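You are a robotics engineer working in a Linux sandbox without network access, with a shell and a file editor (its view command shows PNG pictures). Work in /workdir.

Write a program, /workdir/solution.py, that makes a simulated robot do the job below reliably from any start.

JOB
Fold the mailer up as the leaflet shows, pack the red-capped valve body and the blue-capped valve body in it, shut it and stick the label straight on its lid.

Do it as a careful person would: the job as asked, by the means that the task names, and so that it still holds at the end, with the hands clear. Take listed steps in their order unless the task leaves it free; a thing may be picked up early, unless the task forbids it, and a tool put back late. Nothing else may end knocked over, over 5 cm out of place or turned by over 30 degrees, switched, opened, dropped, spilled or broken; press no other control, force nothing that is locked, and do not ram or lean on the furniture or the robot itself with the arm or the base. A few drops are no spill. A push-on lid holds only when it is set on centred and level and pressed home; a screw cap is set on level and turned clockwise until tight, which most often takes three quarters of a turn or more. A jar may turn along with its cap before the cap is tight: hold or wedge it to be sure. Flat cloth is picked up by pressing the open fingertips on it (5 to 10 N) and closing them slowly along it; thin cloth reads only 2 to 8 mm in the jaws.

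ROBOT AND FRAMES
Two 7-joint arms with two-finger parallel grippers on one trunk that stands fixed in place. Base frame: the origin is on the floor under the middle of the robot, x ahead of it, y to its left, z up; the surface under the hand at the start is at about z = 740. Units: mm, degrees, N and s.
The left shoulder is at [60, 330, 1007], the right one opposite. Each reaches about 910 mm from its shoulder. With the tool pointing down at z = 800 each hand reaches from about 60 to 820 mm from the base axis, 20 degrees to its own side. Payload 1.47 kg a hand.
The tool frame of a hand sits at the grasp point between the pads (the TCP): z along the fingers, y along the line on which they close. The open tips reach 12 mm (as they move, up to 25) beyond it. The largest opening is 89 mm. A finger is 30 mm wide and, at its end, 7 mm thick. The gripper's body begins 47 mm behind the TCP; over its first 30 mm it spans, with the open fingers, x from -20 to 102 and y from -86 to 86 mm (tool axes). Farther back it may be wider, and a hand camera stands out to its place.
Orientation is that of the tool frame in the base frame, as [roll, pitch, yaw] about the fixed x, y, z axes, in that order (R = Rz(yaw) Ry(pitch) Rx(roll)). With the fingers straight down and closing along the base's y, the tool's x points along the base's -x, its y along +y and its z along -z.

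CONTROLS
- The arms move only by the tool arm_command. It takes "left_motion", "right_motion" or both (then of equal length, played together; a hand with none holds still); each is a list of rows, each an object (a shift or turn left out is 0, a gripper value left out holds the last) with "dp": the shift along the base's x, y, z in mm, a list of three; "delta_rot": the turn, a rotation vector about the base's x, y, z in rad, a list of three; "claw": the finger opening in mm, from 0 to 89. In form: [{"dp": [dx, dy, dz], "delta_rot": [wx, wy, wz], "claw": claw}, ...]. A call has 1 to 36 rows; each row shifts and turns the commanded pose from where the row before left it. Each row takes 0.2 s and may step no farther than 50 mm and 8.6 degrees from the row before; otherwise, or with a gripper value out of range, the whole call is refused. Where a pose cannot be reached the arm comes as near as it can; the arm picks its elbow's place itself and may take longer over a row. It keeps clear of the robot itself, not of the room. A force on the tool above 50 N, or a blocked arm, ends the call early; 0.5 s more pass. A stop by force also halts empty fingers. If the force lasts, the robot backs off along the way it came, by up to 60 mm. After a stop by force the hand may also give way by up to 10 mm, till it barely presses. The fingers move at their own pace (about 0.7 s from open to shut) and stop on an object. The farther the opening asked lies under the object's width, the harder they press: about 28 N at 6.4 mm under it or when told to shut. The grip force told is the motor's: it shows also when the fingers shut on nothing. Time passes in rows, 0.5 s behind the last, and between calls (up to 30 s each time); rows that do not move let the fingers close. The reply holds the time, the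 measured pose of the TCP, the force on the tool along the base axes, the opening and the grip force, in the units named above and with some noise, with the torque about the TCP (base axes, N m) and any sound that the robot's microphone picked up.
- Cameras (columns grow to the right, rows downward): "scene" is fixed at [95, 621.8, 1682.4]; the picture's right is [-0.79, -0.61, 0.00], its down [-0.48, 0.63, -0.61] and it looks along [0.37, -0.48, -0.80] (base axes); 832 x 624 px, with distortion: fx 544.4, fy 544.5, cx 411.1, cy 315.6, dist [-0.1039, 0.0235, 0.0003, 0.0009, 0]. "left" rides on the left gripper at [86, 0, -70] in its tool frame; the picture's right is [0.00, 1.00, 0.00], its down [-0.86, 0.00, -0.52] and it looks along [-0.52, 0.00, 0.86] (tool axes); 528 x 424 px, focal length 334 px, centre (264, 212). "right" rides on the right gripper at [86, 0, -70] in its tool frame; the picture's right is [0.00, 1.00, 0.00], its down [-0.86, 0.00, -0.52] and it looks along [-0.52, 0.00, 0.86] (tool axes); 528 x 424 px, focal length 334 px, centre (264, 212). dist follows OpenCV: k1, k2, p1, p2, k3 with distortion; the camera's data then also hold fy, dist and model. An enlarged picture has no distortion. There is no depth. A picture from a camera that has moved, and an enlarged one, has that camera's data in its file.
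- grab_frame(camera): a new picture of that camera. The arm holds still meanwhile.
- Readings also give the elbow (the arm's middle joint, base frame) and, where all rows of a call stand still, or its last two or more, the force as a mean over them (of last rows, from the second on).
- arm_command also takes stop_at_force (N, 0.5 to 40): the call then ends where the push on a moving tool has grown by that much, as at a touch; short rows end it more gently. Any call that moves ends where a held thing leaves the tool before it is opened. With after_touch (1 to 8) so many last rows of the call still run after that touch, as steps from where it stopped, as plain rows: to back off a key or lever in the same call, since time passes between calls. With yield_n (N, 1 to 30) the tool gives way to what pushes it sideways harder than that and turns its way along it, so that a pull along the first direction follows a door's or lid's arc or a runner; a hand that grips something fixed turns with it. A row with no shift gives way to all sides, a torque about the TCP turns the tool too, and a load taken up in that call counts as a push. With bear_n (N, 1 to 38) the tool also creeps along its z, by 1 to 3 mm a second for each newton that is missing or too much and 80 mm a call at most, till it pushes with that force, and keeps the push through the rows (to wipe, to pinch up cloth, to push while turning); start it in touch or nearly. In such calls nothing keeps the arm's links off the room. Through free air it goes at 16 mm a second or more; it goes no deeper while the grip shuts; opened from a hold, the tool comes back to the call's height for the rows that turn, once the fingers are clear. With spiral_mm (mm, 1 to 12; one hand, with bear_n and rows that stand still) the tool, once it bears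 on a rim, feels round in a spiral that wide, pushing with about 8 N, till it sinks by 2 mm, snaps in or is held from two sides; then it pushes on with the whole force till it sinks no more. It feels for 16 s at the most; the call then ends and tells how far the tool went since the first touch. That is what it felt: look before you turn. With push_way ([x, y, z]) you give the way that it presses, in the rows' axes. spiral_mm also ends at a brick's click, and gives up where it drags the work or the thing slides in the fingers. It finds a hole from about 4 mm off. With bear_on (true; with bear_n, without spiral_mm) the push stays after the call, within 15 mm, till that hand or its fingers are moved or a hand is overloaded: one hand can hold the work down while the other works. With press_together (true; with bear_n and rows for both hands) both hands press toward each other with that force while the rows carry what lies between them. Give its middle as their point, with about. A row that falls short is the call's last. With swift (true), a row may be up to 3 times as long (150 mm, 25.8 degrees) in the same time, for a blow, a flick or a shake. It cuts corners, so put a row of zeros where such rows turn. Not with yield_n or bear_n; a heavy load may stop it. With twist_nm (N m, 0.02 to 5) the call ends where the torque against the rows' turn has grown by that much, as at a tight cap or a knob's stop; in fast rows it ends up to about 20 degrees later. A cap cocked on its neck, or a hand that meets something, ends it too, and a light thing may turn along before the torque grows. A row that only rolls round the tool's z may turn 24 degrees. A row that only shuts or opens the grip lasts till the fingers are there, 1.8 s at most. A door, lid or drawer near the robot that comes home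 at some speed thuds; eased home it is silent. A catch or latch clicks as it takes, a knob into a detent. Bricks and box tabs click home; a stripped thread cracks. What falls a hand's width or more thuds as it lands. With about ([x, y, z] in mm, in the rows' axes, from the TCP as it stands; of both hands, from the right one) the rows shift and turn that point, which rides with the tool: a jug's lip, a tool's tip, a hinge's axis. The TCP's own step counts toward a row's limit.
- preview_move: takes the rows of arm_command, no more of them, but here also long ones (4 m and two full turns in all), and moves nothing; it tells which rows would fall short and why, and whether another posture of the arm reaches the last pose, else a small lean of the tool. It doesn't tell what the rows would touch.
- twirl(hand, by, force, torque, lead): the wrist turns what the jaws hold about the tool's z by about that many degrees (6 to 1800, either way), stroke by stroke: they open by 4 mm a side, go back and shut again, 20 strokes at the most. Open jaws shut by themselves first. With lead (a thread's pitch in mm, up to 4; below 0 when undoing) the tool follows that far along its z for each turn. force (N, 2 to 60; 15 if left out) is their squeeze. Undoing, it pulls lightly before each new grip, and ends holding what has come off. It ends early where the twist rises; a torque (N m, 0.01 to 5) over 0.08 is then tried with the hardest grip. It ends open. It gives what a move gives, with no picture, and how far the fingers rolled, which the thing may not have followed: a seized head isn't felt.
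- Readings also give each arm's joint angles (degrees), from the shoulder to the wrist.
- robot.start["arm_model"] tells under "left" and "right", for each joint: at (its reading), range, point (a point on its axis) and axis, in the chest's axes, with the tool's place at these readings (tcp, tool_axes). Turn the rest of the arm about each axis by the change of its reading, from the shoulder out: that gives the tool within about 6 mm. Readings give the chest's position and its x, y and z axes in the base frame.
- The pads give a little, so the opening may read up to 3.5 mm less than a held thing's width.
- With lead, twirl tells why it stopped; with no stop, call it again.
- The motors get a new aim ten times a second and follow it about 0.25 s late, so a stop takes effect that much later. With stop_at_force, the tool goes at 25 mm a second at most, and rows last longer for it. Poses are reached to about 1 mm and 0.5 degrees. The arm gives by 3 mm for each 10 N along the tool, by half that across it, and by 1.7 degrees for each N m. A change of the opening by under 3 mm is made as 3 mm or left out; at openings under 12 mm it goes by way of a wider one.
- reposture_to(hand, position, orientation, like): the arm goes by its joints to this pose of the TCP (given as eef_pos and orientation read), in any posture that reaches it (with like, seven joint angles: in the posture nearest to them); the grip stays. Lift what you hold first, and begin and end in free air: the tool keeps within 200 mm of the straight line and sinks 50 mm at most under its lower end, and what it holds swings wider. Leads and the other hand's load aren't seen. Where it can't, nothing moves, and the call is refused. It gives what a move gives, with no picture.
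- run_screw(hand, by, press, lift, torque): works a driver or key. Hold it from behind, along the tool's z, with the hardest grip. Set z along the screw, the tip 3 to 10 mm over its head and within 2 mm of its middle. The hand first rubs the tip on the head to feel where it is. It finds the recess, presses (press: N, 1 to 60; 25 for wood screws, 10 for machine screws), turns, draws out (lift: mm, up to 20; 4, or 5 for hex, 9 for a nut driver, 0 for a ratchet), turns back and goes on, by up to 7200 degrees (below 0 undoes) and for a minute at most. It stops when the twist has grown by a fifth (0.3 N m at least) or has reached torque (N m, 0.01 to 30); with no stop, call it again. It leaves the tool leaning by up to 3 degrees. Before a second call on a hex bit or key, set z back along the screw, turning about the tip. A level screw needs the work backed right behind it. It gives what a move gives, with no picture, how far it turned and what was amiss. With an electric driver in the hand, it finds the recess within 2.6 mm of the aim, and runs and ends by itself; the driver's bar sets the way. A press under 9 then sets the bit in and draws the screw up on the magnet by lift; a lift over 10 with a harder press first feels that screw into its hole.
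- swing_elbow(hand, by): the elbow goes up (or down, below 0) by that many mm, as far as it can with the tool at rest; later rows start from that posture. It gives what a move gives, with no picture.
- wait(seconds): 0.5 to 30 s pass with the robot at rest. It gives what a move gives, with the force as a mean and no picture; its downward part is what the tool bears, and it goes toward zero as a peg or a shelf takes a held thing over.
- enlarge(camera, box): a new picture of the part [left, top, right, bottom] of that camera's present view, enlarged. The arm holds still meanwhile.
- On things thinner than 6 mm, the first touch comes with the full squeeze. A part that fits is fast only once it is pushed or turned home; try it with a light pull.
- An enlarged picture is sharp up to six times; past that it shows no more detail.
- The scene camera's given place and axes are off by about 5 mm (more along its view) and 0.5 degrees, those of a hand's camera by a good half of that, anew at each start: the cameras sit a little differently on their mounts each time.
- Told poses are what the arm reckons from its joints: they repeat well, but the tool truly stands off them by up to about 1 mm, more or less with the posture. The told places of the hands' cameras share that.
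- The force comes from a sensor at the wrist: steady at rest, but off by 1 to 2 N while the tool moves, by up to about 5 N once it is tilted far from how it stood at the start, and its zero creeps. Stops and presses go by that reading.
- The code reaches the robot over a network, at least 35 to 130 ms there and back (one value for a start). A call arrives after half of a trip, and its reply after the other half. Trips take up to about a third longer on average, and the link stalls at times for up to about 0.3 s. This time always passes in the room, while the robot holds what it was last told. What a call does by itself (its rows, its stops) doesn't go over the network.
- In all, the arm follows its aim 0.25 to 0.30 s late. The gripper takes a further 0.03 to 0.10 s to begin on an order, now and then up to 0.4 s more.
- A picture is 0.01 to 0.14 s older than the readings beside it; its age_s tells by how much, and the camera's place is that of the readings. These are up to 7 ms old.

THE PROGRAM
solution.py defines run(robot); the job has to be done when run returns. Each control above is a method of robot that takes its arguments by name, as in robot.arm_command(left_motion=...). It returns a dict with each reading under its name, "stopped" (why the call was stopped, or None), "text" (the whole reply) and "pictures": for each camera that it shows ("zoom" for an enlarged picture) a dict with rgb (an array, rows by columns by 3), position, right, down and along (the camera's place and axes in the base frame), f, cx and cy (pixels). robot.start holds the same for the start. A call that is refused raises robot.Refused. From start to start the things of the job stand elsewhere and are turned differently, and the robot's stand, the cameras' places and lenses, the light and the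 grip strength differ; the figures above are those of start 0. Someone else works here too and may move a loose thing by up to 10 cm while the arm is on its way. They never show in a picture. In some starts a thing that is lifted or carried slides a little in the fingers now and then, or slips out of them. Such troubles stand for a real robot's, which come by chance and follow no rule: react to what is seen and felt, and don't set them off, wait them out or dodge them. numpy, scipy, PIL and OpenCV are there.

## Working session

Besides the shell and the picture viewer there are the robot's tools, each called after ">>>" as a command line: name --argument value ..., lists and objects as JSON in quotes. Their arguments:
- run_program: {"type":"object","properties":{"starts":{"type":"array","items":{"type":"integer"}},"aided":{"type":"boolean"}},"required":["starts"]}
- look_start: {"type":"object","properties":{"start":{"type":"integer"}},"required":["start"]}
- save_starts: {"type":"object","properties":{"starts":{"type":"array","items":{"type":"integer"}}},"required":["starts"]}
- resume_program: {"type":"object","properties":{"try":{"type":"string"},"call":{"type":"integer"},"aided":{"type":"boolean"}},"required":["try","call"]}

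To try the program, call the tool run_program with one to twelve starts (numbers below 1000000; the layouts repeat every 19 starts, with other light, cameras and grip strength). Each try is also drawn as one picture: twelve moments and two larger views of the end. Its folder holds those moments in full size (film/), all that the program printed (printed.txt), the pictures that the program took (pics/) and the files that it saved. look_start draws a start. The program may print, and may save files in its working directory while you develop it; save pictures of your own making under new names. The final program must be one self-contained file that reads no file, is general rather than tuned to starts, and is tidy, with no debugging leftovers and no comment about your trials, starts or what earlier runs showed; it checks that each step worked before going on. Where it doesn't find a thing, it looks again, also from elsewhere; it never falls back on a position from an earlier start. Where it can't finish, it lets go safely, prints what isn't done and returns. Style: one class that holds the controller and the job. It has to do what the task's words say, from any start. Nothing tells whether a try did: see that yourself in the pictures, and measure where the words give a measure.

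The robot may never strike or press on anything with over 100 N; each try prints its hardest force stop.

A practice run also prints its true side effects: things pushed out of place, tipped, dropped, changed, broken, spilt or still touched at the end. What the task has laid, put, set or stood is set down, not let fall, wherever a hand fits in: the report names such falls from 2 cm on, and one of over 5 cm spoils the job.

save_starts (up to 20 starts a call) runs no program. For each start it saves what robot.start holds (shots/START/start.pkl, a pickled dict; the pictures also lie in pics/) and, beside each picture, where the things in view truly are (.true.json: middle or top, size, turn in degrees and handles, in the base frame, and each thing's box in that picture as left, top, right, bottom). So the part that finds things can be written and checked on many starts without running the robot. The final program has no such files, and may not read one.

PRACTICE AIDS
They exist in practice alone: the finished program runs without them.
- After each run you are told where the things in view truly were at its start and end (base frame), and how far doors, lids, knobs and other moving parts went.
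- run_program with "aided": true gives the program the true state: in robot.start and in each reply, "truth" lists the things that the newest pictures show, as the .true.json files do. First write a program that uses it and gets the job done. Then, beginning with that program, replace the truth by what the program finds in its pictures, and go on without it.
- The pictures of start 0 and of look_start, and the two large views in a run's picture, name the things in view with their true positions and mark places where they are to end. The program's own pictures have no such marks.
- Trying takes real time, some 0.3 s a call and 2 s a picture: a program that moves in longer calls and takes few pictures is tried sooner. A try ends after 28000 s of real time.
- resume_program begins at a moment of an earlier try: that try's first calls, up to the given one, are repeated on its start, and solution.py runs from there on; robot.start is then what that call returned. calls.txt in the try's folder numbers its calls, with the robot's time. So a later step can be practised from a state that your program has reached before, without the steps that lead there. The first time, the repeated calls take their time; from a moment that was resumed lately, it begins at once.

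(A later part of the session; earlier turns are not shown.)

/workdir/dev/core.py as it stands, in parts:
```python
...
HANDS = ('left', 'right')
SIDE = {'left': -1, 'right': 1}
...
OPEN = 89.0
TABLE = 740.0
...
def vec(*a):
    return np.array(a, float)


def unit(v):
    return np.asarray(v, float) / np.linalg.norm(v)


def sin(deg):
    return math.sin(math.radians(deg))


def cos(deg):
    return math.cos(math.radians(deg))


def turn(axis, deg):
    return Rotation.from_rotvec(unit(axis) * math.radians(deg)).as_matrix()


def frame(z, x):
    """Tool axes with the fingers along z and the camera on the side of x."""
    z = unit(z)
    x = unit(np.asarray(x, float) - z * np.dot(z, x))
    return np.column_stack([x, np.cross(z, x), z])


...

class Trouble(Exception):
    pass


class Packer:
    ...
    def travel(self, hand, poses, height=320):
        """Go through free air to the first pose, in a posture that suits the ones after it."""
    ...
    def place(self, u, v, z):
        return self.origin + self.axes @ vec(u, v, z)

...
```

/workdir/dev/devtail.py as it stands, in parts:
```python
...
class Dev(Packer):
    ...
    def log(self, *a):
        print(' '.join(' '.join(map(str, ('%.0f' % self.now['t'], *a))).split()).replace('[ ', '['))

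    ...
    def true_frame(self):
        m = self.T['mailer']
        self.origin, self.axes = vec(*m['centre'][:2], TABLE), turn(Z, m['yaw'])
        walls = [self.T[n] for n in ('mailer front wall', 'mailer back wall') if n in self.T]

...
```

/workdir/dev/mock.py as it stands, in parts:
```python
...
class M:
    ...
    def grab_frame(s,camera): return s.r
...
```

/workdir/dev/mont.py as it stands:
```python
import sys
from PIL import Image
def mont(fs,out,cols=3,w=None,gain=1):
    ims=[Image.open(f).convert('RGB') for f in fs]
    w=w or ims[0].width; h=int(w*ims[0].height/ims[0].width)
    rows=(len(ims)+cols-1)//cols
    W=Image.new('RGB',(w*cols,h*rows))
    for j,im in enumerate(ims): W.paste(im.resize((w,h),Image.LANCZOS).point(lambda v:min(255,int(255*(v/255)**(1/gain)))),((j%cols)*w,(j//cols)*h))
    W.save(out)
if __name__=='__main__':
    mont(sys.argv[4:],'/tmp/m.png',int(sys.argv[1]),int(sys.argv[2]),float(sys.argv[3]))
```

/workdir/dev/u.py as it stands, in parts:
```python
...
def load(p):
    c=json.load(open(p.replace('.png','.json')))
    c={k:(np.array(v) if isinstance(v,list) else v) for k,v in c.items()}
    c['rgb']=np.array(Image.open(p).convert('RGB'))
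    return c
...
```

View /tmp/m.png

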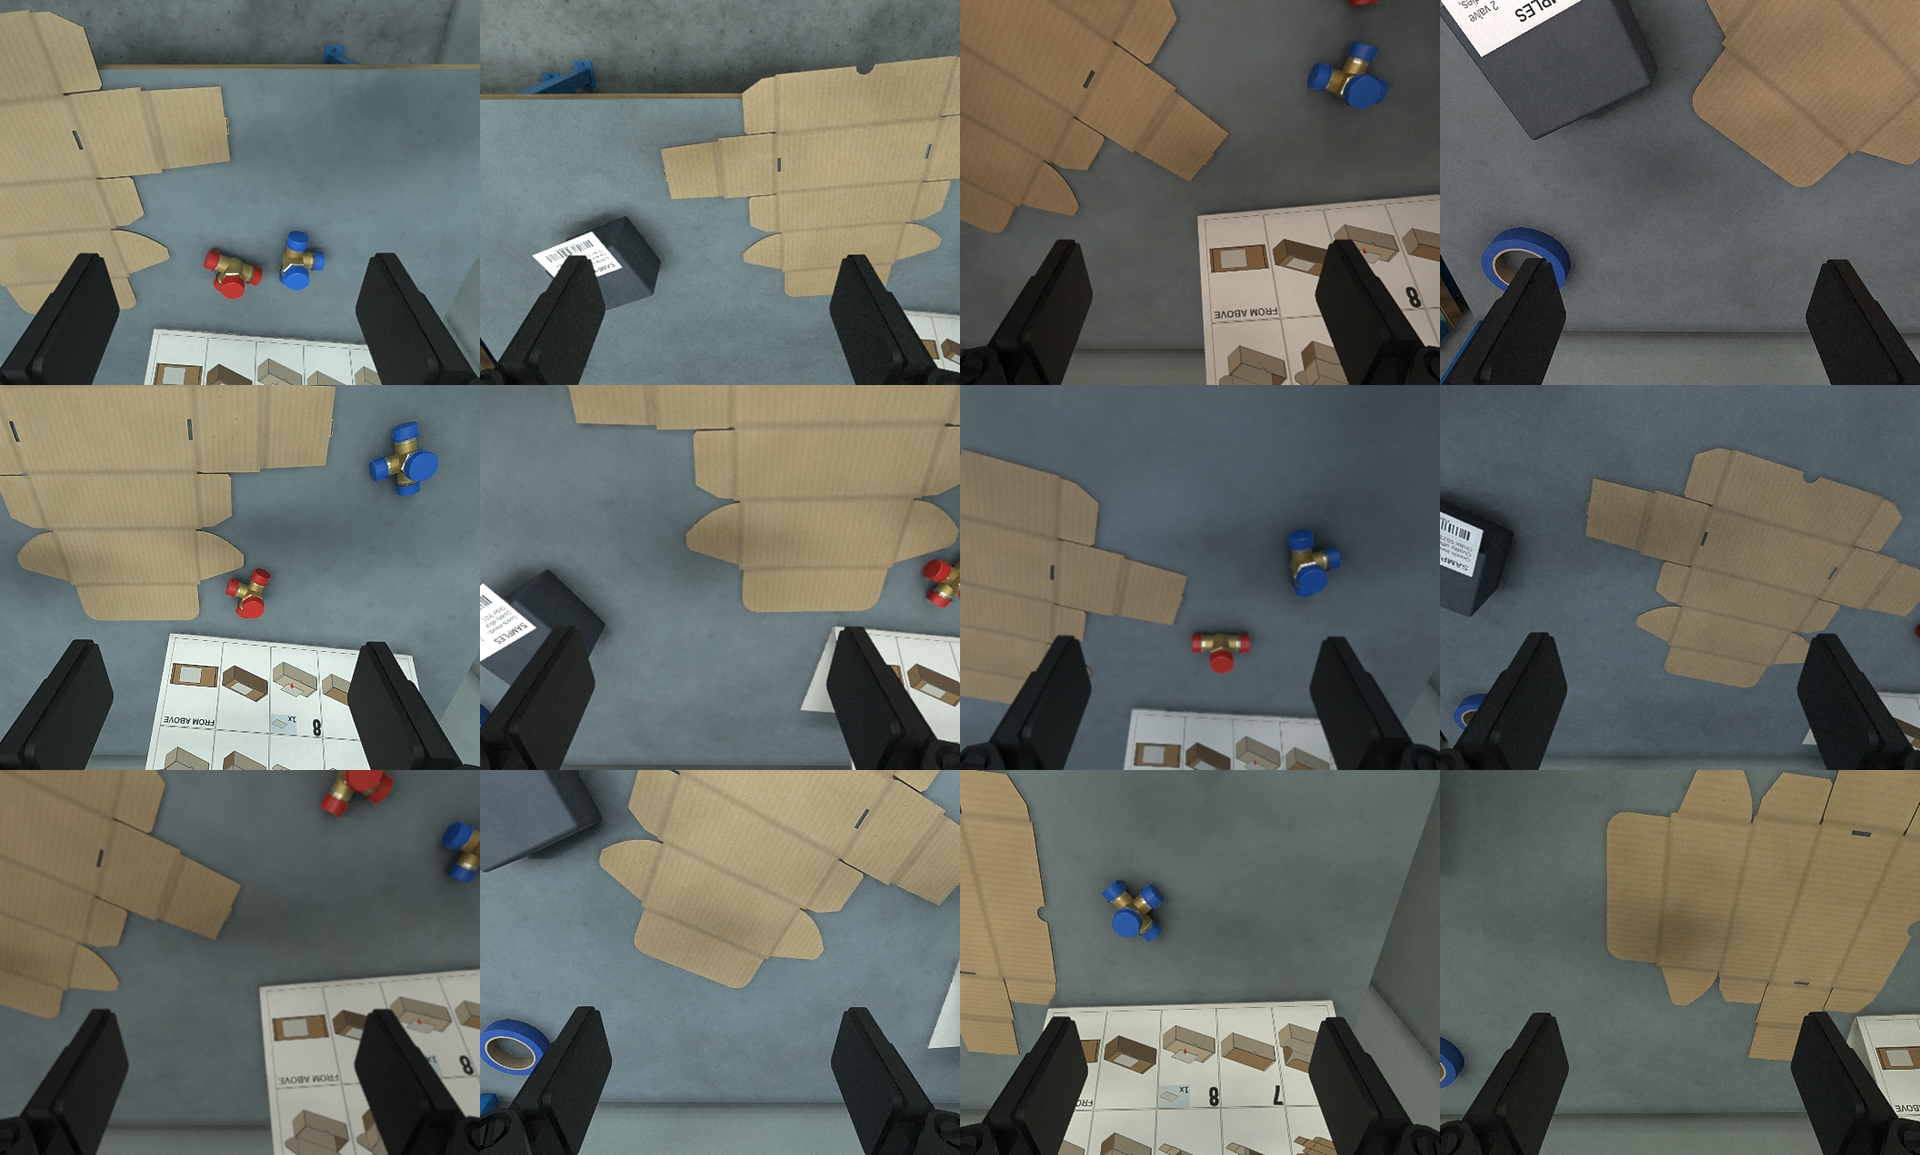

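```bash
cd /workdir; python3 - <<'E'
import json,glob,pickle,numpy as np
from scipy.spatial.transform import Rotation as R
np.set_printoptions(precision=2,suppress=True,linewidth=200)
for i in range(19):
    T={}
    for f in glob.glob(f'/workdir/shots/{i}/pics/*.true.json'):
        for t in json.load(open(f))['things']: T[t['name']]=t
    s=pickle.load(open(f'shots/{i}/start.pkl','rb'))
    o=[]
    for h in('left','right'):
        c=s['pictures'][h]; r=R.from_euler('xyz',s[h+'_orientation'],degrees=True).as_matrix()
        o+=[np.round(r.T@(np.array(c['position'])-s[h+'_eef_pos'])),r.T@c['along'],c['f'],c['rgb'].shape[:2],'dist' in c]
    g=lambda n:(T[n]['centre'],T[n].get('yaw'),T[n]['size']) if n in T else None
    print(i,s['chest position'][2],*o,T['mailer']['size'],g('leaflet'))
E
```

```text
0 1007.0 [ 86.   0. -71.] [-0.52  0.    0.86] 334.3 (424, 528) False [ 86.  -1. -71.] [-0.52  0.    0.86] 334.3 (424, 528) False [216.0, 93.0, 3.0] None
1 1006.9 [ 86.   0. -71.] [-0.52 -0.    0.86] 334.3 (424, 528) False [ 86.  -0. -71.] [-0.52 -0.    0.86] 334.3 (424, 528) False [216.0, 93.0, 3.0] None
2 1006.8 [ 86.  -0. -70.] [-0.52 -0.    0.86] 334.3 (424, 528) False [ 87.   0. -71.] [-0.52 -0.    0.86] 334.3 (424, 528) False [216.0, 93.0, 3.0] None
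3 1007.1 [ 86.   0. -71.] [-0.52 -0.    0.86] 334.3 (424, 528) False [ 86.  -0. -71.] [-0.52 -0.    0.86] 334.3 (424, 528) False [216.0, 93.0, 3.0] ([695.0, 448.0, 873.0], -94.0, [420.0, 193.0, 265.0])
4 1007.1 [ 86.  -0. -71.] [-0.52 -0.    0.86] 334.3 (424, 528) False [ 87.   0. -70.] [-0.52 -0.    0.86] 334.3 (424, 528) False [216.0, 93.0, 3.0] None
5 1006.9 [ 87.  -0. -71.] [-0.52  0.    0.86] 334.3 (424, 528) False [ 86.   0. -71.] [-0.52  0.    0.86] 334.3 (424, 528) False [216.0, 93.0, 3.0] None
6 1006.9 [ 86.   0. -71.] [-0.52  0.    0.86] 334.3 (424, 528) False [ 85.   0. -70.] [-0.52 -0.    0.86] 334.3 (424, 528) False [216.0, 93.0, 3.0] None
7 1007.0 [ 86.   0. -71.] [-0.52 -0.    0.86] 334.3 (424, 528) False [ 86.  -0. -70.] [-0.52 -0.    0.86] 334.3 (424, 528) False [216.0, 93.0, 3.0] None
8 1006.9 [ 86.  -0. -70.] [-0.52  0.    0.86] 334.3 (424, 528) False [ 86.  -0. -71.] [-0.52 -0.    0.86] 334.3 (424, 528) False [216.0, 93.0, 3.0] None
9 1007.1 [ 86.  -0. -71.] [-0.52  0.    0.86] 334.3 (424, 528) False [ 86.   0. -71.] [-0.52  0.    0.86] 334.3 (424, 528) False [216.0, 93.0, 3.0] None
10 1006.7 [ 86.   1. -70.] [-0.52 -0.    0.86] 334.3 (424, 528) False [ 86.  -1. -71.] [-0.52 -0.    0.86] 334.3 (424, 528) False [216.0, 93.0, 3.0] None
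11 1007.1 [ 87.  -0. -71.] [-0.52  0.    0.86] 334.3 (424, 528) False [ 86.   0. -71.] [-0.52 -0.    0.86] 334.3 (424, 528) False [216.0, 93.0, 3.0] None
12 1006.9 [ 86.   0. -70.] [-0.52 -0.    0.86] 334.3 (424, 528) False [ 86.  -0. -71.] [-0.52 -0.    0.86] 334.3 (424, 528) False [216.0, 93.0, 3.0] None
13 1007.0 [ 86.   0. -70.] [-0.52  0.    0.86] 334.3 (424, 528) False [ 87.  -0. -71.] [-0.52  0.    0.86] 334.3 (424, 528) False [216.0, 93.0, 3.0] None
14 1006.9 [ 86.   0. -71.] [-0.52  0.    0.86] 334.3 (424, 528) False [ 87.   0. -71.] [-0.52  0.    0.86] 334.3 (424, 528) False [216.0, 93.0, 3.0] None
15 1007.1 [ 86.  -0. -71.] [-0.52  0.    0.86] 334.3 (424, 528) False [ 87.  -0. -71.] [-0.52  0.    0.86] 334.3 (424, 528) False [216.0, 93.0, 3.0] None
16 1006.9 [ 87.   0. -71.] [-0.52 -0.    0.86] 334.3 (424, 528) False [ 85.   1. -71.] [-0.52  0.    0.86] 334.3 (424, 528) False [216.0, 93.0, 3.0] ([772.0, 394.0, 873.0], -88.0, [420.0, 193.0, 265.0])
17 1007.0 [ 86.  -0. -70.] [-0.52  0.    0.86] 334.3 (424, 528) False [ 87.   0. -70.] [-0.52  0.    0.86] 334.3 (424, 528) False [216.0, 93.0, 3.0] None
18 1006.9 [ 86.  -0. -70.] [-0.52 -0.    0.86] 334.3 (424, 528) False [ 86.   0. -71.] [-0.52  0.    0.86] 334.3 (424, 528) False [216.0, 93.0, 3.0] None
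```

```bash
cd /workdir; cat > dev/e4.py <<'E'


EYE, SIGHT = vec(86, 0, -70), vec(-sin(31.1), 0, cos(31.1))


def eye(target, distance, azimuth, lean):
    out = turn(Z, azimuth) @ X
    r = frame(out * sin(lean) - Z * cos(lean), out)
    return target - r @ (EYE + distance * SIGHT), r, OPEN


def run(robot):
    import pickle
    b = Dev(robot); b.quiet = True; b.log = lambda *a: a[0] != 'travel' and print(*a)
    views = []
    for t in robot.start['truth']: b.T[t['name']] = t
    def look(h, *a):
        b.travel(h, [eye(*a)])
        r = robot.grab_frame(camera=h)
        b.T.update({t['name']: t for t in r['truth']})
        views.append(dict(r['pictures'][h], hand=h))
    for h in HANDS:
        k = -SIDE[h]
        look(h, vec(480, 330 * k, TABLE), 540, 90 * k, 25)
    b.true_frame()
    c = b.place(0, 50, 0)
    for h in HANDS:
        k = -SIDE[h]
        look(h, c, 400, 90 * k, 10); look(h, c, 300, 0, 31); look(h, c, 400, -90 * k, 35)
        look(h, vec(480, 330 * k, TABLE), 520, -30 * k, 45)
    pickle.dump((views, b.T), open('views.pkl', 'wb'))
    print(b.now['t'])
E
dev/mk core.py devtail.py const.py e4.py
```

```text
(no output)
```

>>> run_program --starts '[0,1,2,3]' --aided true

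```text
start 0: the program ran to its end; ended at 53 s after 38 calls; force stops 0; side effects: none; picture: runs/061_start0/film.png
truly, at the start (base frame, mm): mailer middle [433.0, -18.0, 741.0], turned -91.0 degrees; red-capped valve body middle [501.0, 235.0, 767.0], turned 120.0 degrees; mailer inside top [437.0, -18.0, 743.0], turned -91.0 degrees; blue-capped valve body middle [385.0, 436.0, 767.0], turned 178.0 degrees; label middle [450.0, -371.0, 815.0], turned -93.0 degrees; mailer left inner wall middle [438.0, 209.0, 741.0], turned to -0.0 degrees (shut 90.0, open 0.0); mailer left wall top middle [437.0, 169.0, 741.0], turned to -0.0 degrees (shut 90.0, open 0.0); mailer right outer wall middle [429.0, -164.0, 741.0], turned to -0.0 degrees (shut 90.0, open 0.0); mailer left outer wall middle [436.0, 128.0, 741.0], turned to -0.0 degrees (shut 90.0, open 0.0); mailer right back ear middle [512.0, -145.0, 741.0], turned to 0.0 degrees (shut 90.0, open 0.0); mailer right wall top middle [428.0, -204.0, 741.0], turned to 0.0 degrees (shut 90.0, open 0.0); mailer left front ear middle [353.0, 110.0, 741.0], turned to -0.0 degrees (shut 90.0, open 0.0); mailer right front ear middle [347.0, -141.0, 741.0], turned to -0.0 degrees (shut 90.0, open 0.0); mailer right inner wall middle [427.0, -244.0, 741.0], turned to 0.0 degrees (shut 90.0, open 0.0); mailer left back ear middle [518.0, 106.0, 741.0], turned to 0.0 degrees (shut 90.0, open 0.0); mailer back wall middle [517.0, -20.0, 741.0], turned to -0.0 degrees (shut 90.0, open 0.0)
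truly, at the end (base frame, mm): mailer middle [433.0, -18.0, 741.0], turned -91.0 degrees; red-capped valve body middle [501.0, 235.0, 767.0], turned 120.0 degrees; mailer inside top [437.0, -18.0, 743.0], turned -91.0 degrees; blue-capped valve body middle [385.0, 436.0, 767.0], turned 178.0 degrees; label middle [450.0, -371.0, 815.0], turned -93.0 degrees; label feeder middle [498.0, -374.0, 777.0], turned -93.0 degrees; mailer right inner wall middle [427.0, -244.0, 741.0], turned to 0.0 degrees (shut 90.0, open 0.0); mailer left inner wall middle [438.0, 209.0, 741.0], turned to -0.0 degrees (shut 90.0, open 0.0); mailer right wall top middle [428.0, -204.0, 741.0], turned to 0.0 degrees (shut 90.0, open 0.0)
truly, parts that move: mailer left inner wall turns from 90 (shut) to 0 (open) degrees: -0 at the start, -0 to -0 on the way, -0 at the end; mailer left wall top turns from 90 (shut) to 0 (open) degrees: -0 at the start, -0 to -0 on the way, -0 at the end; mailer right outer wall turns from 90 (shut) to 0 (open) degrees: -0 at the start, -0 to -0 on the way, -0 at the end; mailer left outer wall turns from 90 (shut) to 0 (open) degrees: -0 at the start, -0 to -0 on the way, -0 at the end; mailer right back ear turns from 90 (shut) to 0 (open) degrees: 0 at the start, 0 to 0 on the way, 0 at the end; mailer right wall top turns from 90 (shut) to 0 (open) degrees: 0 at the start, 0 to 0 on the way, 0 at the end; mailer left front ear turns from 90 (shut) to 0 (open) degrees: -0 at the start, -0 to -0 on the way, -0 at the end; mailer right front ear turns from 90 (shut) to 0 (open) degrees: -0 at the start, -0 to -0 on the way, -0 at the end
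52.6

start 1: the program ran to its end; ended at 50 s after 37 calls; force stops 0; side effects: none; picture: runs/061_start1/film.png
truly, at the start (base frame, mm): mailer middle [512.0, -7.0, 741.0], turned -84.0 degrees; red-capped valve body middle [693.0, 255.0, 767.0], turned 63.0 degrees; mailer inside top [516.0, -7.0, 743.0], turned -84.0 degrees; blue-capped valve body middle [667.0, 352.0, 767.0], turned 175.0 degrees; label middle [636.0, -392.0, 815.0], turned -66.0 degrees; mailer left inner wall middle [489.0, 218.0, 741.0], turned to 0.0 degrees (shut 90.0, open 0.0); mailer left wall top middle [493.0, 179.0, 741.0], turned to 0.0 degrees (shut 90.0, open 0.0); mailer left outer wall middle [497.0, 138.0, 741.0], turned to -0.0 degrees (shut 90.0, open 0.0); mailer left front ear middle [417.0, 109.0, 741.0], turned to -0.0 degrees (shut 90.0, open 0.0); mailer left back ear middle [581.0, 126.0, 741.0], turned to 0.0 degrees (shut 90.0, open 0.0); mailer right front ear middle [442.0, -140.0, 741.0], turned to -0.0 degrees (shut 90.0, open 0.0); mailer right wall top middle [530.0, -193.0, 741.0], turned to 0.0 degrees (shut 90.0, open 0.0); mailer right outer wall middle [526.0, -152.0, 741.0], turned to -0.0 degrees (shut 90.0, open 0.0); mailer right inner wall middle [534.0, -233.0, 741.0], turned to 0.0 degrees (shut 90.0, open 0.0); mailer left lid wing middle [663.0, 132.0, 741.0], turned to 0.0 degrees (shut 90.0, open 0.0); mailer front wall middle [428.0, -15.0, 741.0], turned to -0.0 degrees (shut 90.0, open 0.0)
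truly, at the end (base frame, mm): mailer middle [512.0, -7.0, 741.0], turned -84.0 degrees; red-capped valve body middle [693.0, 255.0, 767.0], turned 63.0 degrees; mailer inside top [516.0, -7.0, 743.0], turned -84.0 degrees; blue-capped valve body middle [667.0, 352.0, 767.0], turned 175.0 degrees; label middle [636.0, -392.0, 815.0], turned -66.0 degrees
truly, parts that move: mailer left inner wall turns from 90 (shut) to 0 (open) degrees: 0 at the start, 0 to 0 on the way, 0 at the end; mailer left wall top turns from 90 (shut) to 0 (open) degrees: 0 at the start, 0 to 0 on the way, 0 at the end; mailer left outer wall turns from 90 (shut) to 0 (open) degrees: -0 at the start, -0 to -0 on the way, -0 at the end; mailer left front ear turns from 90 (shut) to 0 (open) degrees: -0 at the start, -0 to -0 on the way, -0 at the end; mailer left back ear turns from 90 (shut) to 0 (open) degrees: 0 at the start, 0 to 0 on the way, 0 at the end; mailer right front ear turns from 90 (shut) to 0 (open) degrees: -0 at the start, -0 to -0 on the way, -0 at the end; mailer right wall top turns from 90 (shut) to 0 (open) degrees: 0 at the start, 0 to 0 on the way, 0 at the end; mailer right outer wall turns from 90 (shut) to 0 (open) degrees: -0 at the start, -0 to -0 on the way, -0 at the end
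50.0

start 2: the program ran to its end; ended at 46 s after 38 calls; force stops 0; side effects: none; picture: runs/061_start2/film.png
truly, at the start (base frame, mm): mailer middle [375.0, -112.0, 741.0], turned -126.0 degrees; red-capped valve body middle [325.0, 251.0, 767.0], turned -172.0 degrees; mailer inside top [379.0, -114.0, 743.0], turned -126.0 degrees; blue-capped valve body middle [427.0, 250.0, 767.0], turned -104.0 degrees; label middle [440.0, -474.0, 815.0], turned -66.0 degrees; label feeder middle [483.0, -454.0, 777.0], turned -66.0 degrees; mailer tuck flap middle [574.0, -256.0, 741.0], turned to -0.0 degrees (shut 90.0, open 0.0); mailer left inner wall middle [508.0, 72.0, 741.0], turned to 0.0 degrees (shut 90.0, open 0.0); mailer left wall top middle [485.0, 40.0, 741.0], turned to 0.0 degrees (shut 90.0, open 0.0); mailer right lid wing middle [436.0, -309.0, 741.0], turned to 0.0 degrees (shut 90.0, open 0.0); mailer left outer wall middle [461.0, 7.0, 741.0], turned to -0.0 degrees (shut 90.0, open 0.0); mailer left front ear middle [382.0, 38.0, 741.0], turned to -0.0 degrees (shut 90.0, open 0.0); mailer lid middle [510.0, -209.0, 741.0], turned to -0.0 degrees (shut 90.0, open 0.0); mailer left back ear middle [516.0, -59.0, 741.0], turned to 0.0 degrees (shut 90.0, open 0.0); mailer right back ear middle [369.0, -262.0, 741.0], turned to 0.0 degrees (shut 90.0, open 0.0); mailer back wall middle [444.0, -161.0, 741.0], turned to -0.0 degrees (shut 90.0, open 0.0)
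truly, at the end (base frame, mm): mailer middle [375.0, -112.0, 741.0], turned -126.0 degrees; red-capped valve body middle [325.0, 251.0, 767.0], turned -172.0 degrees; mailer inside top [379.0, -114.0, 743.0], turned -126.0 degrees; blue-capped valve body middle [427.0, 250.0, 767.0], turned -104.0 degrees; label middle [440.0, -474.0, 815.0], turned -66.0 degrees; label feeder middle [483.0, -454.0, 777.0], turned -66.0 degrees; mailer right lid wing middle [436.0, -309.0, 741.0], turned to 0.0 degrees (shut 90.0, open 0.0); mailer right back ear middle [369.0, -262.0, 741.0], turned to 0.0 degrees (shut 90.0, open 0.0); mailer right inner wall middle [242.0, -295.0, 741.0], turned to 0.0 degrees (shut 90.0, open 0.0); mailer right wall top middle [266.0, -263.0, 741.0], turned to 0.0 degrees (shut 90.0, open 0.0); mailer right outer wall middle [290.0, -230.0, 741.0], turned to -0.0 degrees (shut 90.0, open 0.0)
truly, parts that move: mailer tuck flap turns from 90 (shut) to 0 (open) degrees: -0 at the start, -0 to -0 on the way, -0 at the end; mailer left inner wall turns from 90 (shut) to 0 (open) degrees: 0 at the start, 0 to 0 on the way, 0 at the end; mailer left wall top turns from 90 (shut) to 0 (open) degrees: 0 at the start, 0 to 0 on the way, 0 at the end; mailer right lid wing turns from 90 (shut) to 0 (open) degrees: 0 at the start, 0 to 0 on the way, 0 at the end; mailer left outer wall turns from 90 (shut) to 0 (open) degrees: -0 at the start, -0 to -0 on the way, -0 at the end; mailer left front ear turns from 90 (shut) to 0 (open) degrees: -0 at the start, -0 to -0 on the way, -0 at the end; mailer lid turns from 90 (shut) to 0 (open) degrees: -0 at the start, -0 to -0 on the way, -0 at the end; mailer left back ear turns from 90 (shut) to 0 (open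) degrees: 0 at the start, 0 to 0 on the way, 0 at the end
45.7

start 3: the program ran to its end; ended at 48 s after 38 calls; force stops 0; side effects: none; picture: runs/061_start3/film.png
truly, at the start (base frame, mm): mailer middle [357.0, 75.0, 741.0], turned -110.0 degrees; red-capped valve body middle [298.0, 304.0, 767.0], turned -41.0 degrees; mailer inside top [361.0, 73.0, 743.0], turned -110.0 degrees; blue-capped valve body middle [402.0, 527.0, 767.0], turned -66.0 degrees; label middle [441.0, -243.0, 815.0], turned -108.0 degrees; mailer lid middle [514.0, 18.0, 741.0], turned to -0.0 degrees (shut 90.0, open 0.0); mailer right lid wing middle [469.0, -98.0, 741.0], turned to 0.0 degrees (shut 90.0, open 0.0); mailer back wall middle [437.0, 46.0, 741.0], turned to -0.0 degrees (shut 90.0, open 0.0); mailer right back ear middle [392.0, -71.0, 741.0], turned to 0.0 degrees (shut 90.0, open 0.0); mailer tuck flap middle [588.0, -10.0, 741.0], turned to -0.0 degrees (shut 90.0, open 0.0); mailer right outer wall middle [307.0, -62.0, 741.0], turned to -0.0 degrees (shut 90.0, open 0.0); leaflet middle [695.0, 448.0, 873.0], turned -94.0 degrees; mailer right wall top middle [293.0, -101.0, 741.0], turned to 0.0 degrees (shut 90.0, open 0.0); mailer left lid wing middle [555.0, 135.0, 741.0], turned to 0.0 degrees (shut 90.0, open 0.0); mailer left back ear middle [478.0, 164.0, 741.0], turned to 0.0 degrees (shut 90.0, open 0.0); label feeder middle [487.0, -257.0, 777.0], turned -108.0 degrees
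truly, at the end (base frame, mm): mailer middle [357.0, 75.0, 741.0], turned -110.0 degrees; red-capped valve body middle [298.0, 304.0, 767.0], turned -41.0 degrees; mailer inside top [361.0, 73.0, 743.0], turned -110.0 degrees; blue-capped valve body middle [402.0, 527.0, 767.0], turned -66.0 degrees; label middle [441.0, -243.0, 815.0], turned -108.0 degrees; label feeder middle [487.0, -257.0, 777.0], turned -108.0 degrees; mailer left inner wall middle [435.0, 288.0, 741.0], turned to 0.0 degrees (shut 90.0, open 0.0); mailer left wall top middle [422.0, 250.0, 741.0], turned to 0.0 degrees (shut 90.0, open 0.0); mailer left front ear middle [323.0, 221.0, 741.0], turned to -0.0 degrees (shut 90.0, open 0.0); mailer left outer wall middle [408.0, 212.0, 741.0], turned to -0.0 degrees (shut 90.0, open 0.0)
truly, parts that move: mailer lid turns from 90 (shut) to 0 (open) degrees: -0 at the start, -0 to -0 on the way, -0 at the end; mailer right lid wing turns from 90 (shut) to 0 (open) degrees: 0 at the start, 0 to 0 on the way, 0 at the end; mailer back wall turns from 90 (shut) to 0 (open) degrees: -0 at the start, -0 to -0 on the way, -0 at the end; mailer right back ear turns from 90 (shut) to 0 (open) degrees: 0 at the start, 0 to 0 on the way, 0 at the end; mailer tuck flap turns from 90 (shut) to 0 (open) degrees: -0 at the start, -0 to -0 on the way, -0 at the end; mailer right outer wall turns from 90 (shut) to 0 (open) degrees: -0 at the start, -0 to -0 on the way, -0 at the end; mailer right wall top turns from 90 (shut) to 0 (open) degrees: 0 at the start, 0 to 0 on the way, 0 at the end; mailer left lid wing turns from 90 (shut) to 0 (open) degrees: 0 at the start, 0 to 0 on the way, 0 at the end
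47.4
```

```bash
cd /workdir; ls runs | tail -5; ls runs/$(ls runs | tail -1)
```

```text
060_start0
061_start0
061_start1
061_start2
061_start3
calls.txt
film
film.png
pics
printed.txt
solution.py
views.pkl
```

```bash
cd /workdir; ls runs/061_start1/pics | head -30 | tr '\n' ' '; python3 dev/mont.py 5 390 1 $(ls runs/061_start1/pics/*_{left,right}.png | grep -v 000_ | sort) $(ls runs/061_start3/pics/*_{left,right}.png | grep -v 000_| sort)
```

```text
000_left.json 000_left.png 000_right.json 000_right.png 000_scene.json 000_scene.png 005_left.json 005_left.png 009_right.json 009_right.png 012_left.json 012_left.png 017_left.json 017_left.png 022_left.json 022_left.png 027_left.json 027_left.png 031_right.json 031_right.png 036_right.json 036_right.png 041_right.json 041_right.png 045_right.json 045_right.png 
```

View /tmp/m.png

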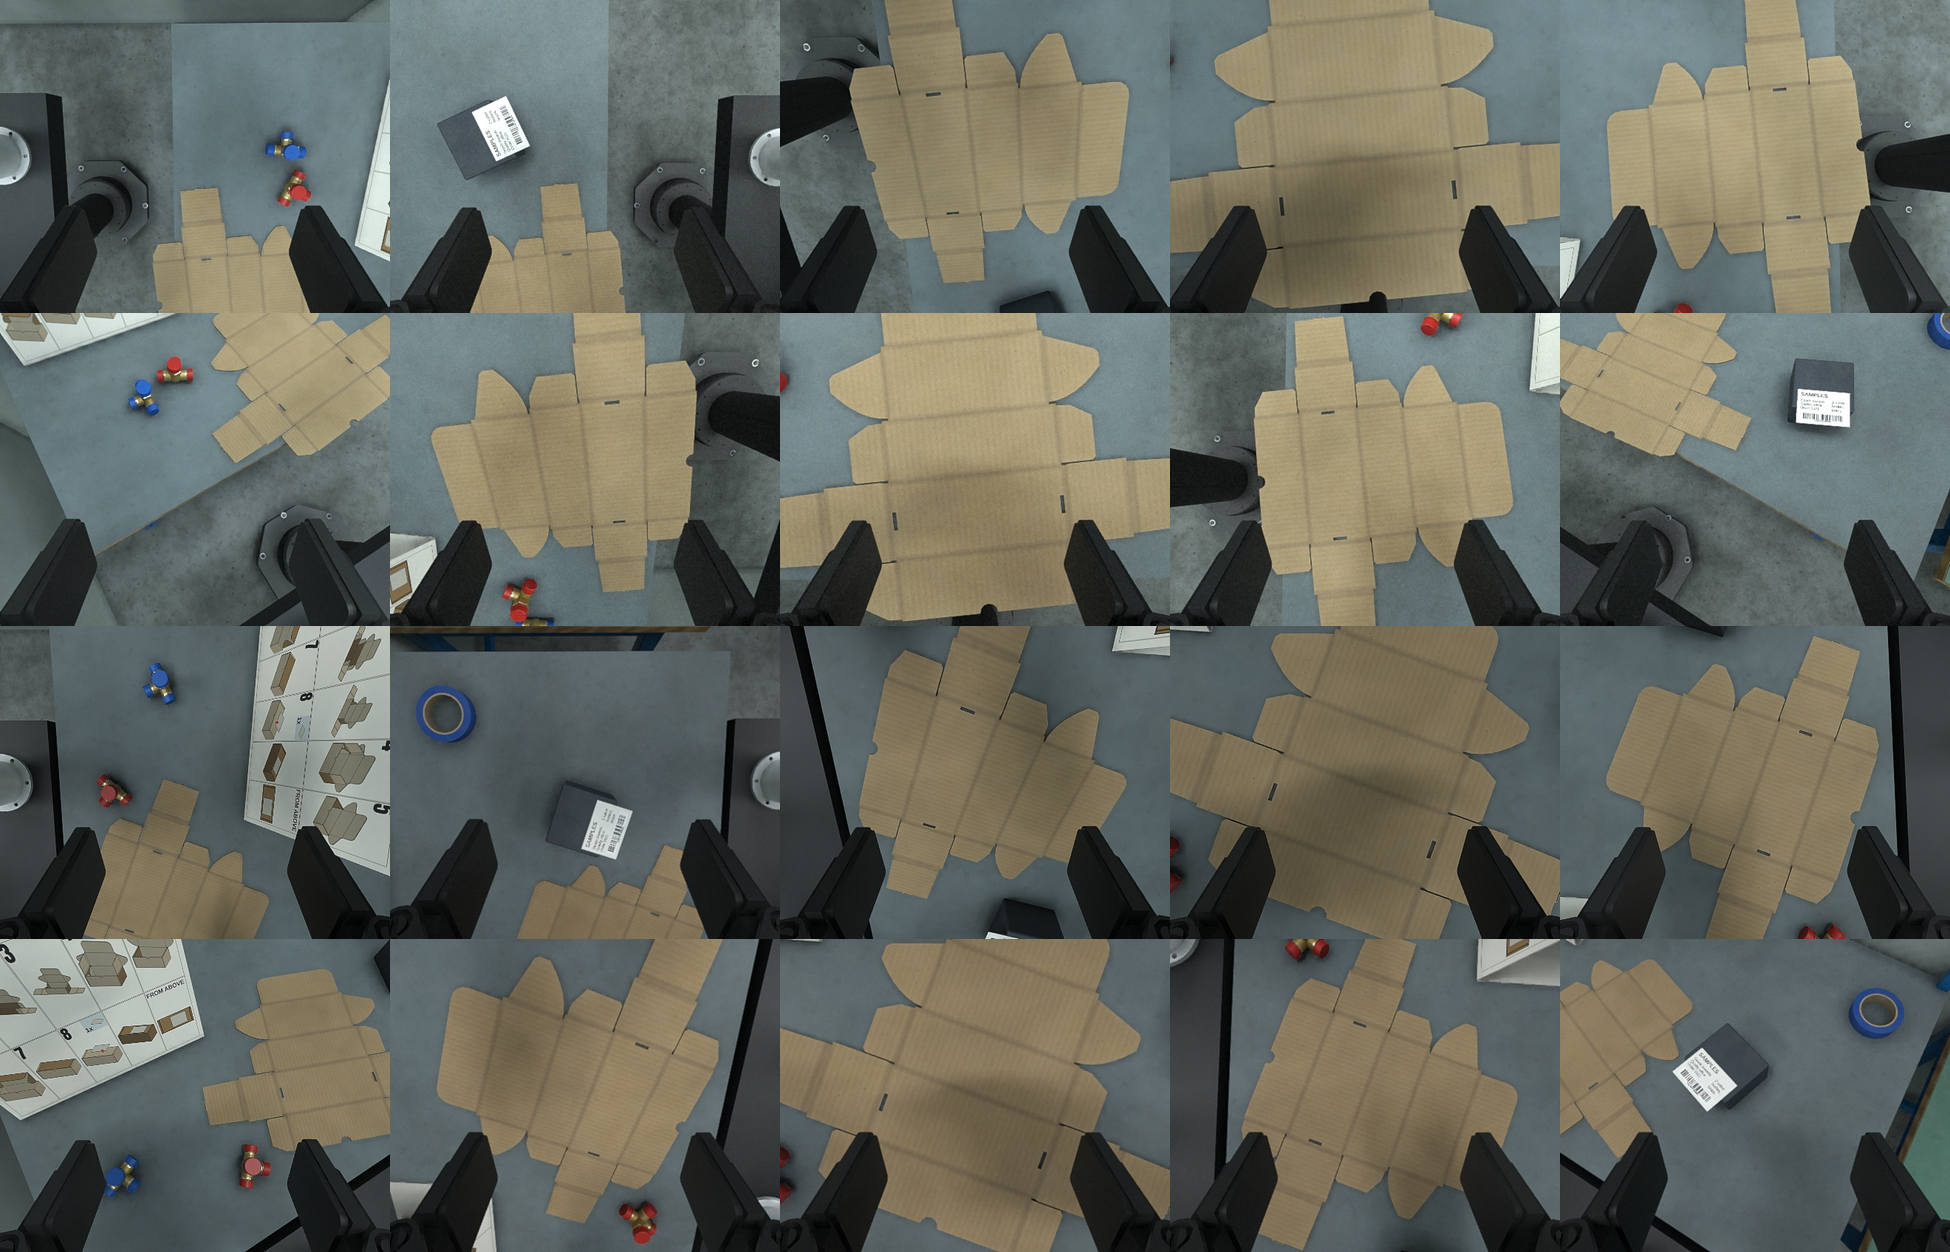

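```bash
cd /workdir; python3 - <<'E'
s=open('dev/core.py').read()
i=s.index('class Trouble'); 
open('dev/head.py','w').write(s[:i].replace("from scipy.spatial.transform","from scipy.optimize import least_squares\nfrom scipy.spatial.transform"))
open('dev/arms.py','w').write('\n'+s[i:])
E
cat > dev/vision.py <<'E'
# -------------------------------------------------------------------- shapes: lists of flat faces, z above the bench

def flat(corners, z=1.4):
    return np.array([(u, v, z) for u, v in corners], float)


def oblong(u0, u1, v0, v1, z=1.4):
    return flat([(u0, v0), (u1, v0), (u1, v1), (u0, v1)], z)


def upright(a, b, top):
    return vec((*a, 0), (*b, 0), (*b, top), (*a, top))


def disc(radius, z):
    return flat([(radius * cos(a), radius * sin(a)) for a in range(0, 360, 20)], z)


def mirrored(*faces):
    return [face * vec(s, 1, 1) for face in faces for s in (-1, 1)]


FLAP = flat([(108, -47.5), (183.5, -47.5), (190, -43.5), (262, -40.5), (262, 40.5), (190, 43.5), (183.5, 47.5), (108, 47.5)])
EAR = flat([(104, 49.7), (146.2, 49.7), (146.2, 103.7), (121, 118.7), (104, 118.7)])
WING = flat([(96, 122.7), (130, 137), (162, 160), (162, 175), (145, 190), (122, 199), (96, 201.7)])
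COVER = flat([(-96.5, 121), (96.5, 121), (96.5, 209.5), (91.5, 209.5), (91.5, 254), (85, 270), (68, 277),
              (-68, 277), (-85, 270), (-91.5, 254), (-91.5, 209.5), (-96.5, 209.5)])
REAR = [oblong(-108, 108, -46.6, 46.6), oblong(-104.7, 104.7, 46, 121.4), COVER, *mirrored(FLAP, EAR, WING)]
BLANK = REAR + [oblong(-104.7, 104.7, -120.7, -46), *mirrored(EAR * vec(1, -1, 1))]
VALVE = [disc(15, 54), disc(15, 44), oblong(-12, 12, -39, -27, 15), *mirrored(oblong(27, 39, -12, 12, 15))]
LABEL = [oblong(-50, 50, -35, 35, 0)]
LEAFLET = [vec((-210, 0, 0), (210, 0, 0), (210, 96, 265), (-210, 96, 265))]
TAPE = [disc(55, 25)]


# -------------------------------------------------------------------- pictures

def posed(points, poses):
    """Points of a shape in the base frame, for one pose (x, y, yaw) or an array of them."""
    x, y, yaw = np.moveaxis(np.asarray(poses, float)[..., None], -2, 0)
    c, s = np.cos(np.radians(yaw)), np.sin(np.radians(yaw))
    u, v, z = points.T
    return np.stack([x + c * u - s * v, y + s * u + c * v, TABLE + z + 0 * x], -1)


def project(view, points, error=np.zeros(6)):
    """Pixels of base-frame points; error is the camera's offset on its mount (mm, degrees)."""
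    d = ((points - view['position']) @ view['axes'] - error[:3]) @ Rotation.from_rotvec(np.radians(error[3:])).as_matrix()
    return view['f'] * d[..., :2] / np.maximum(d[..., 2:], 1) + view['centre']


def sample(image, pixels):
    """The image's values at an array of pixels, and nan outside it."""
    values = map_coordinates(image, [pixels[..., 1].ravel(), pixels[..., 0].ravel()], order=1, cval=np.nan)
    return values.reshape(pixels.shape[:-1])


def outline(shape, spacing):
    """Points along the faces' edges, with the way along each edge and the way out of its face."""
    points, along, out = [], [], []
    for face in shape:
        ends = np.roll(face, -1, 0)
        normal = unit(np.cross(face, ends).sum(0))
        for a, b in zip(face, ends):
            n = max(1, round(np.linalg.norm(b - a) / spacing))
            points += [a + (b - a) * (k + .5) / n for k in range(n)]
            along += [unit(b - a)] * n
            out += [np.cross(unit(b - a), normal)] * n
    return np.array(points), np.array(along), np.array(out)


def tints(rgb, bench):
    """How much each pixel looks like card, paper or a coloured cap, from 0 to 1."""
    light = np.log(cv2.GaussianBlur(rgb.astype('f4'), (0, 0), .7) + 8) - bench
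    r, g, b = np.moveaxis(light, 2, 0)
    pale = cv2.morphologyEx(light.min(2), cv2.MORPH_CLOSE, np.ones((5, 5)))
    return {name: np.clip(.5 + level / ramp, 0, 1) for name, level, ramp in (
        ('card', np.minimum(r - b - .28, .6 - r + g), .2), ('red', r - g - .5, .2), ('blue', b - r - .45, .2),
        ('paper', pale - np.median(pale) - .33, .2))}


def search(views, tint, shape, step, low, high):
    """The pose (x, y, yaw) between low and high at which the shape's outline best parts the tint from the rest."""
    def seen(points):
        return sum(np.nan_to_num(sample(v[tint], project(v, points)), nan=.5) - .5 for v in views)

    span = max(np.abs(face[:, :2]).max() for face in shape)
    steps = vec(step, step, math.degrees(step / span) * 1.5)
    places = np.stack(np.meshgrid(*map(np.arange, low[:2], high[:2], steps[:2])), -1).reshape(-1, 2)
    yaws = np.arange(low[2], high[2], steps[2])
    poses = np.c_[np.repeat(places, len(yaws), 0), np.tile(yaws, len(places))]
    poses = poses[seen(posed(np.array([face.mean(0) for face in shape]), poses)).mean(1) > 0]
    if not len(poses):
        return None
    points, _, out = outline(shape, span / 4)
    around = np.stack(np.meshgrid(*[np.linspace(-1, 1, 5)] * 3), -1).reshape(-1, 3)
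    for k in 1, .5, .25:
        scores = [(seen(posed(points - k * step * out, part)) - seen(posed(points + k * step * out, part))).sum(1)
                  for part in np.array_split(poses, len(poses) // 2000 + 1)]
        best = poses[np.concatenate(scores).argmax()]
        poses = best + around * steps * k
    return best


def edges(view, tint, shape, pose, within, error):
    """The silhouette's points in the picture, their normals there, and the tint's edge beside each (nan if none)."""
    points, along, out = outline(shape, 5)
    at, ahead, beyond = (project(view, posed(p, pose), error) for p in (points, points + along, points + out))
    normals = (ahead - at) @ vec((0, 1), (-1, 0))
    normals *= (np.sign(((beyond - at) * normals).sum(1)) / np.linalg.norm(normals, axis=1))[:, None]
    covered = np.zeros(view[tint].shape, 'f4')
    for face in shape:
        cv2.fillPoly(covered, [np.rint(16 * project(view, posed(face, pose), error)).astype('i4')], 1, shift=4)
    free = np.max([sample(covered, at + k * normals) for k in (2, within + 1)], 0) < .5
    points, at, normals = points[free], at[free], normals[free]
    offsets = np.arange(-within, within + .1, .5)
    across = sample(view[tint], at[:, None] + offsets[:, None] * normals[:, None])
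    crisp = (across[:, 0] > .7) & (across[:, -1] < .3)
    return points, normals, at + normals * np.where(crisp, across.mean(1) * (2 * within + .5) - within - .25, np.nan)[:, None]


def fit(views, tint, shape, pose, doubt=(50, 50, 20), calibrate=False):
    """Settle a shape on the tint's edges. Gives its pose, the share of its silhouette that matches, the cameras' error."""
    start = np.r_[pose, np.zeros(6 * calibrate)]
    doubts = np.r_[doubt, [3, 3, 3, .3, .3, .3] * calibrate]

    def misses(state):
        error = np.r_[state[3:], np.zeros(6)][:6]
        return np.concatenate([np.nan_to_num(((project(v, posed(p, state[:3]), error) - edge) * n).sum(1), nan=9)
                               for v, (p, n, edge) in zip(views, found)])

    state = start
    for within in 9, 6, 4, 3:
        found = [edges(v, tint, shape, state[:3], within, np.r_[state[3:], np.zeros(6)][:6]) for v in views]
        state = least_squares(lambda s: np.r_[misses(s), (s - start) / doubts], state, loss='cauchy', f_scale=within / 4).x
    left = misses(state)
    return state[:3], (np.abs(left) < 2).sum() / max(len(left), 12), state[3:]
E
sed -i 's/^from scipy.optimize/from scipy.ndimage import map_coordinates\nfrom scipy.optimize/' dev/head.py
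cat > dev/vt.py <<'E'
import pickle,time,sys
exec(open('/workdir/dev/head.py').read()+open('/workdir/dev/vision.py').read())
np.set_printoptions(precision=1,suppress=True,linewidth=170)
def prep(p,bench=None):
    rgb=p['rgb']
    if bench is None:
        l=np.log(rgb.reshape(-1,3)[::7]+8.); l=l[(l.mean(1)>np.percentile(l.mean(1),25))]; a=l[:,0]-l[:,2]
        bench=np.median(l[a<np.percentile(a,50)],0).astype('f4')
    return dict(tints(rgb,bench),bench=bench,rgb=rgb,position=vec(*p['position']),axes=np.column_stack([p['right'],p['down'],p['along']]),f=p['f'],centre=vec(p['cx'],p['cy']))
def draw(v,shape,pose,error=np.zeros(6),im=None,k=2):
    if im is None: im=cv2.resize(v['rgb'][...,::-1].copy(),None,fx=k,fy=k)
    for f in shape: cv2.polylines(im,[np.rint(16*(k*(project(v,posed(f,pose),error)+.5)-.5)).astype('i4')],True,(0,255,0),1,cv2.LINE_AA,4)
    return im
E
cat > /tmp/t.py <<'E'
from vt import *
for n in range(4):
    P,T=pickle.load(open(f'/workdir/runs/061_start{n}/views.pkl','rb'))
    V=[prep(p) for p in P[:2]]; V+=[prep(p,V[p['hand']=='right']['bench']) for p in P[2:]]
    tr=lambda k:vec(*T[k]['centre'][:2],T[k]['yaw'])
    t=time.time(); p=search(V[:2],'card',BLANK,20,(250,-300,-180),(750,300,180)); print(n,tr('mailer'),p,time.time()-t)
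    for h,vs in(('L',V[2:5]),('R',V[6:9])):
        for v in vs: print('  ',h,*fit([v],'card',BLANK,p)[:2],end='')
        t=time.time(); r=fit(vs,'card',BLANK,p,calibrate=True); print('\n    cal',r[0],round(r[1],2),r[2][:3],np.round(r[2][3:]*10),round(time.time()-t,1))
E
dev/g /tmp/t.py
```

```text
0 [433. -18. -91.] [435.  -15.  -91.6] 0.3375887870788574
   L [432.4 -11.9 -91.6] 0.5507246376811594   L [431.6 -13.3 -92.3] 0.4119718309859155   L [429.7 -23.2 -91.5] 0.5103857566765578
    cal [433.  -18.5 -89.8] 0.77 [-2.   0.8  8.1] [ -3.   1. -20.] 0.1
   R [433.4 -22.9 -91.2] 0.8081395348837209   R [437.1 -19.8 -91. ] 0.6763636363636364   R [434.  -14.6 -91. ] 0.7396449704142012
    cal [433.5 -17.2 -93. ] 0.76 [-0.9  2.7  0.9] [-2. -0. 19.] 0.1
1 [512.  -7. -84.] [510.   -5.  -83.8] 0.26343274116516113
   L [509.2  -8.5 -83.9] 0.553314121037464   L [508.6   1.2 -85.5] 0.298932384341637   L [511.9 -13.3 -83.9] 0.32448377581120946
    cal [512.4  -7.2 -83.2] 0.77 [ 0.9 -0.9 11.8] [ -4.  -1. -11.] 0.1
   R [512.2  -7.  -84.4] 0.6676384839650146   R [508.9  -4.7 -84.4] 0.5371024734982333   R [509.8  -6.6 -84.3] 0.6136363636363636
    cal [512.2  -6.6 -85.1] 0.78 [ 1.6 -2.2  4.9] [-1. -1.  8.] 0.1
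2 [ 375. -112. -126.] [ 375.  -105.  -125.7] 0.2247776985168457
   L [ 377.4 -107.2 -126. ] 0.7327586206896551   L [ 380.3 -111.3 -126.1] 0.48717948717948717   L [ 373.5 -117.4 -125.9] 0.6675824175824175
    cal [ 376.  -113.1 -125. ] 0.76 [-1.2  1.6  3.8] [-4.  0. -9.] 0.1
   R [ 373.1 -103.  -126.6] 0.376657824933687   R [ 374.2 -105.5 -127.5] 0.2857142857142857   R [ 378.3 -106.9 -126.5] 0.3387096774193548
    cal [ 375.9 -111.4 -126.7] 0.75 [-0.1 -1.7 12.7] [ 1. -5.  6.] 0.1
3 [ 357.   75. -110.] [ 360.    80.  -110.2] 0.2847585678100586
   L [ 357.1   76.8 -109.8] 0.7899408284023669   L [ 357.    72.8 -109.8] 0.5559440559440559   L [ 354.5   72.4 -109.8] 0.6647727272727273
    cal [ 357.    74.4 -109.2] 0.79 [-0.6  0.7  4. ] [-1. -0. -6.] 0.1
   R [ 354.2   70.6 -110.1] 0.7542372881355932   R [ 360.7   70.1 -110. ] 0.43508771929824563   R [ 360.1   80.9 -110. ] 0.5726256983240223
    cal [ 358.5   75.5 -111. ] 0.75 [-1.1  3.7  5.4] [-0. -2.  9.] 0.1
```

```bash
cd /workdir; cat > /tmp/t.py <<'E'
from vt import *
P,T=pickle.load(open(f'/workdir/runs/061_start1/views.pkl','rb'))
V=[prep(p) for p in P[:2]]; V+=[prep(p,V[p['hand']=='right']['bench']) for p in P[2:]]
v=V[8]; p,_,e=fit([v],'card',BLANK,vec(512,-7,-84),calibrate=True); print(p,_,e)
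k=3.2
u,w=np.meshgrid(np.arange(-280,280,1/k),np.arange(290,-135,-1/k))
px=project(v,posed(np.c_[u.ravel(),w.ravel(),u.ravel()*0+1.4],p),e).reshape(*u.shape,2).astype('f4')
im=cv2.remap(v['rgb'][...,::-1].copy(),px[...,0],px[...,1],cv2.INTER_CUBIC)
for f in BLANK: cv2.polylines(im,[np.rint(16*k*np.c_[f[:,0]+280,290-f[:,1]]).astype('i4')],True,(0,0,255),1,cv2.LINE_AA,4)
cv2.imwrite('/tmp/m.png',im)
E
dev/g /tmp/t.py
```

```text
[510.1  -8.4 -84.3] 0.8270893371757925 [ 0.   0.   5.8  0.  -0.1  0. ]
```

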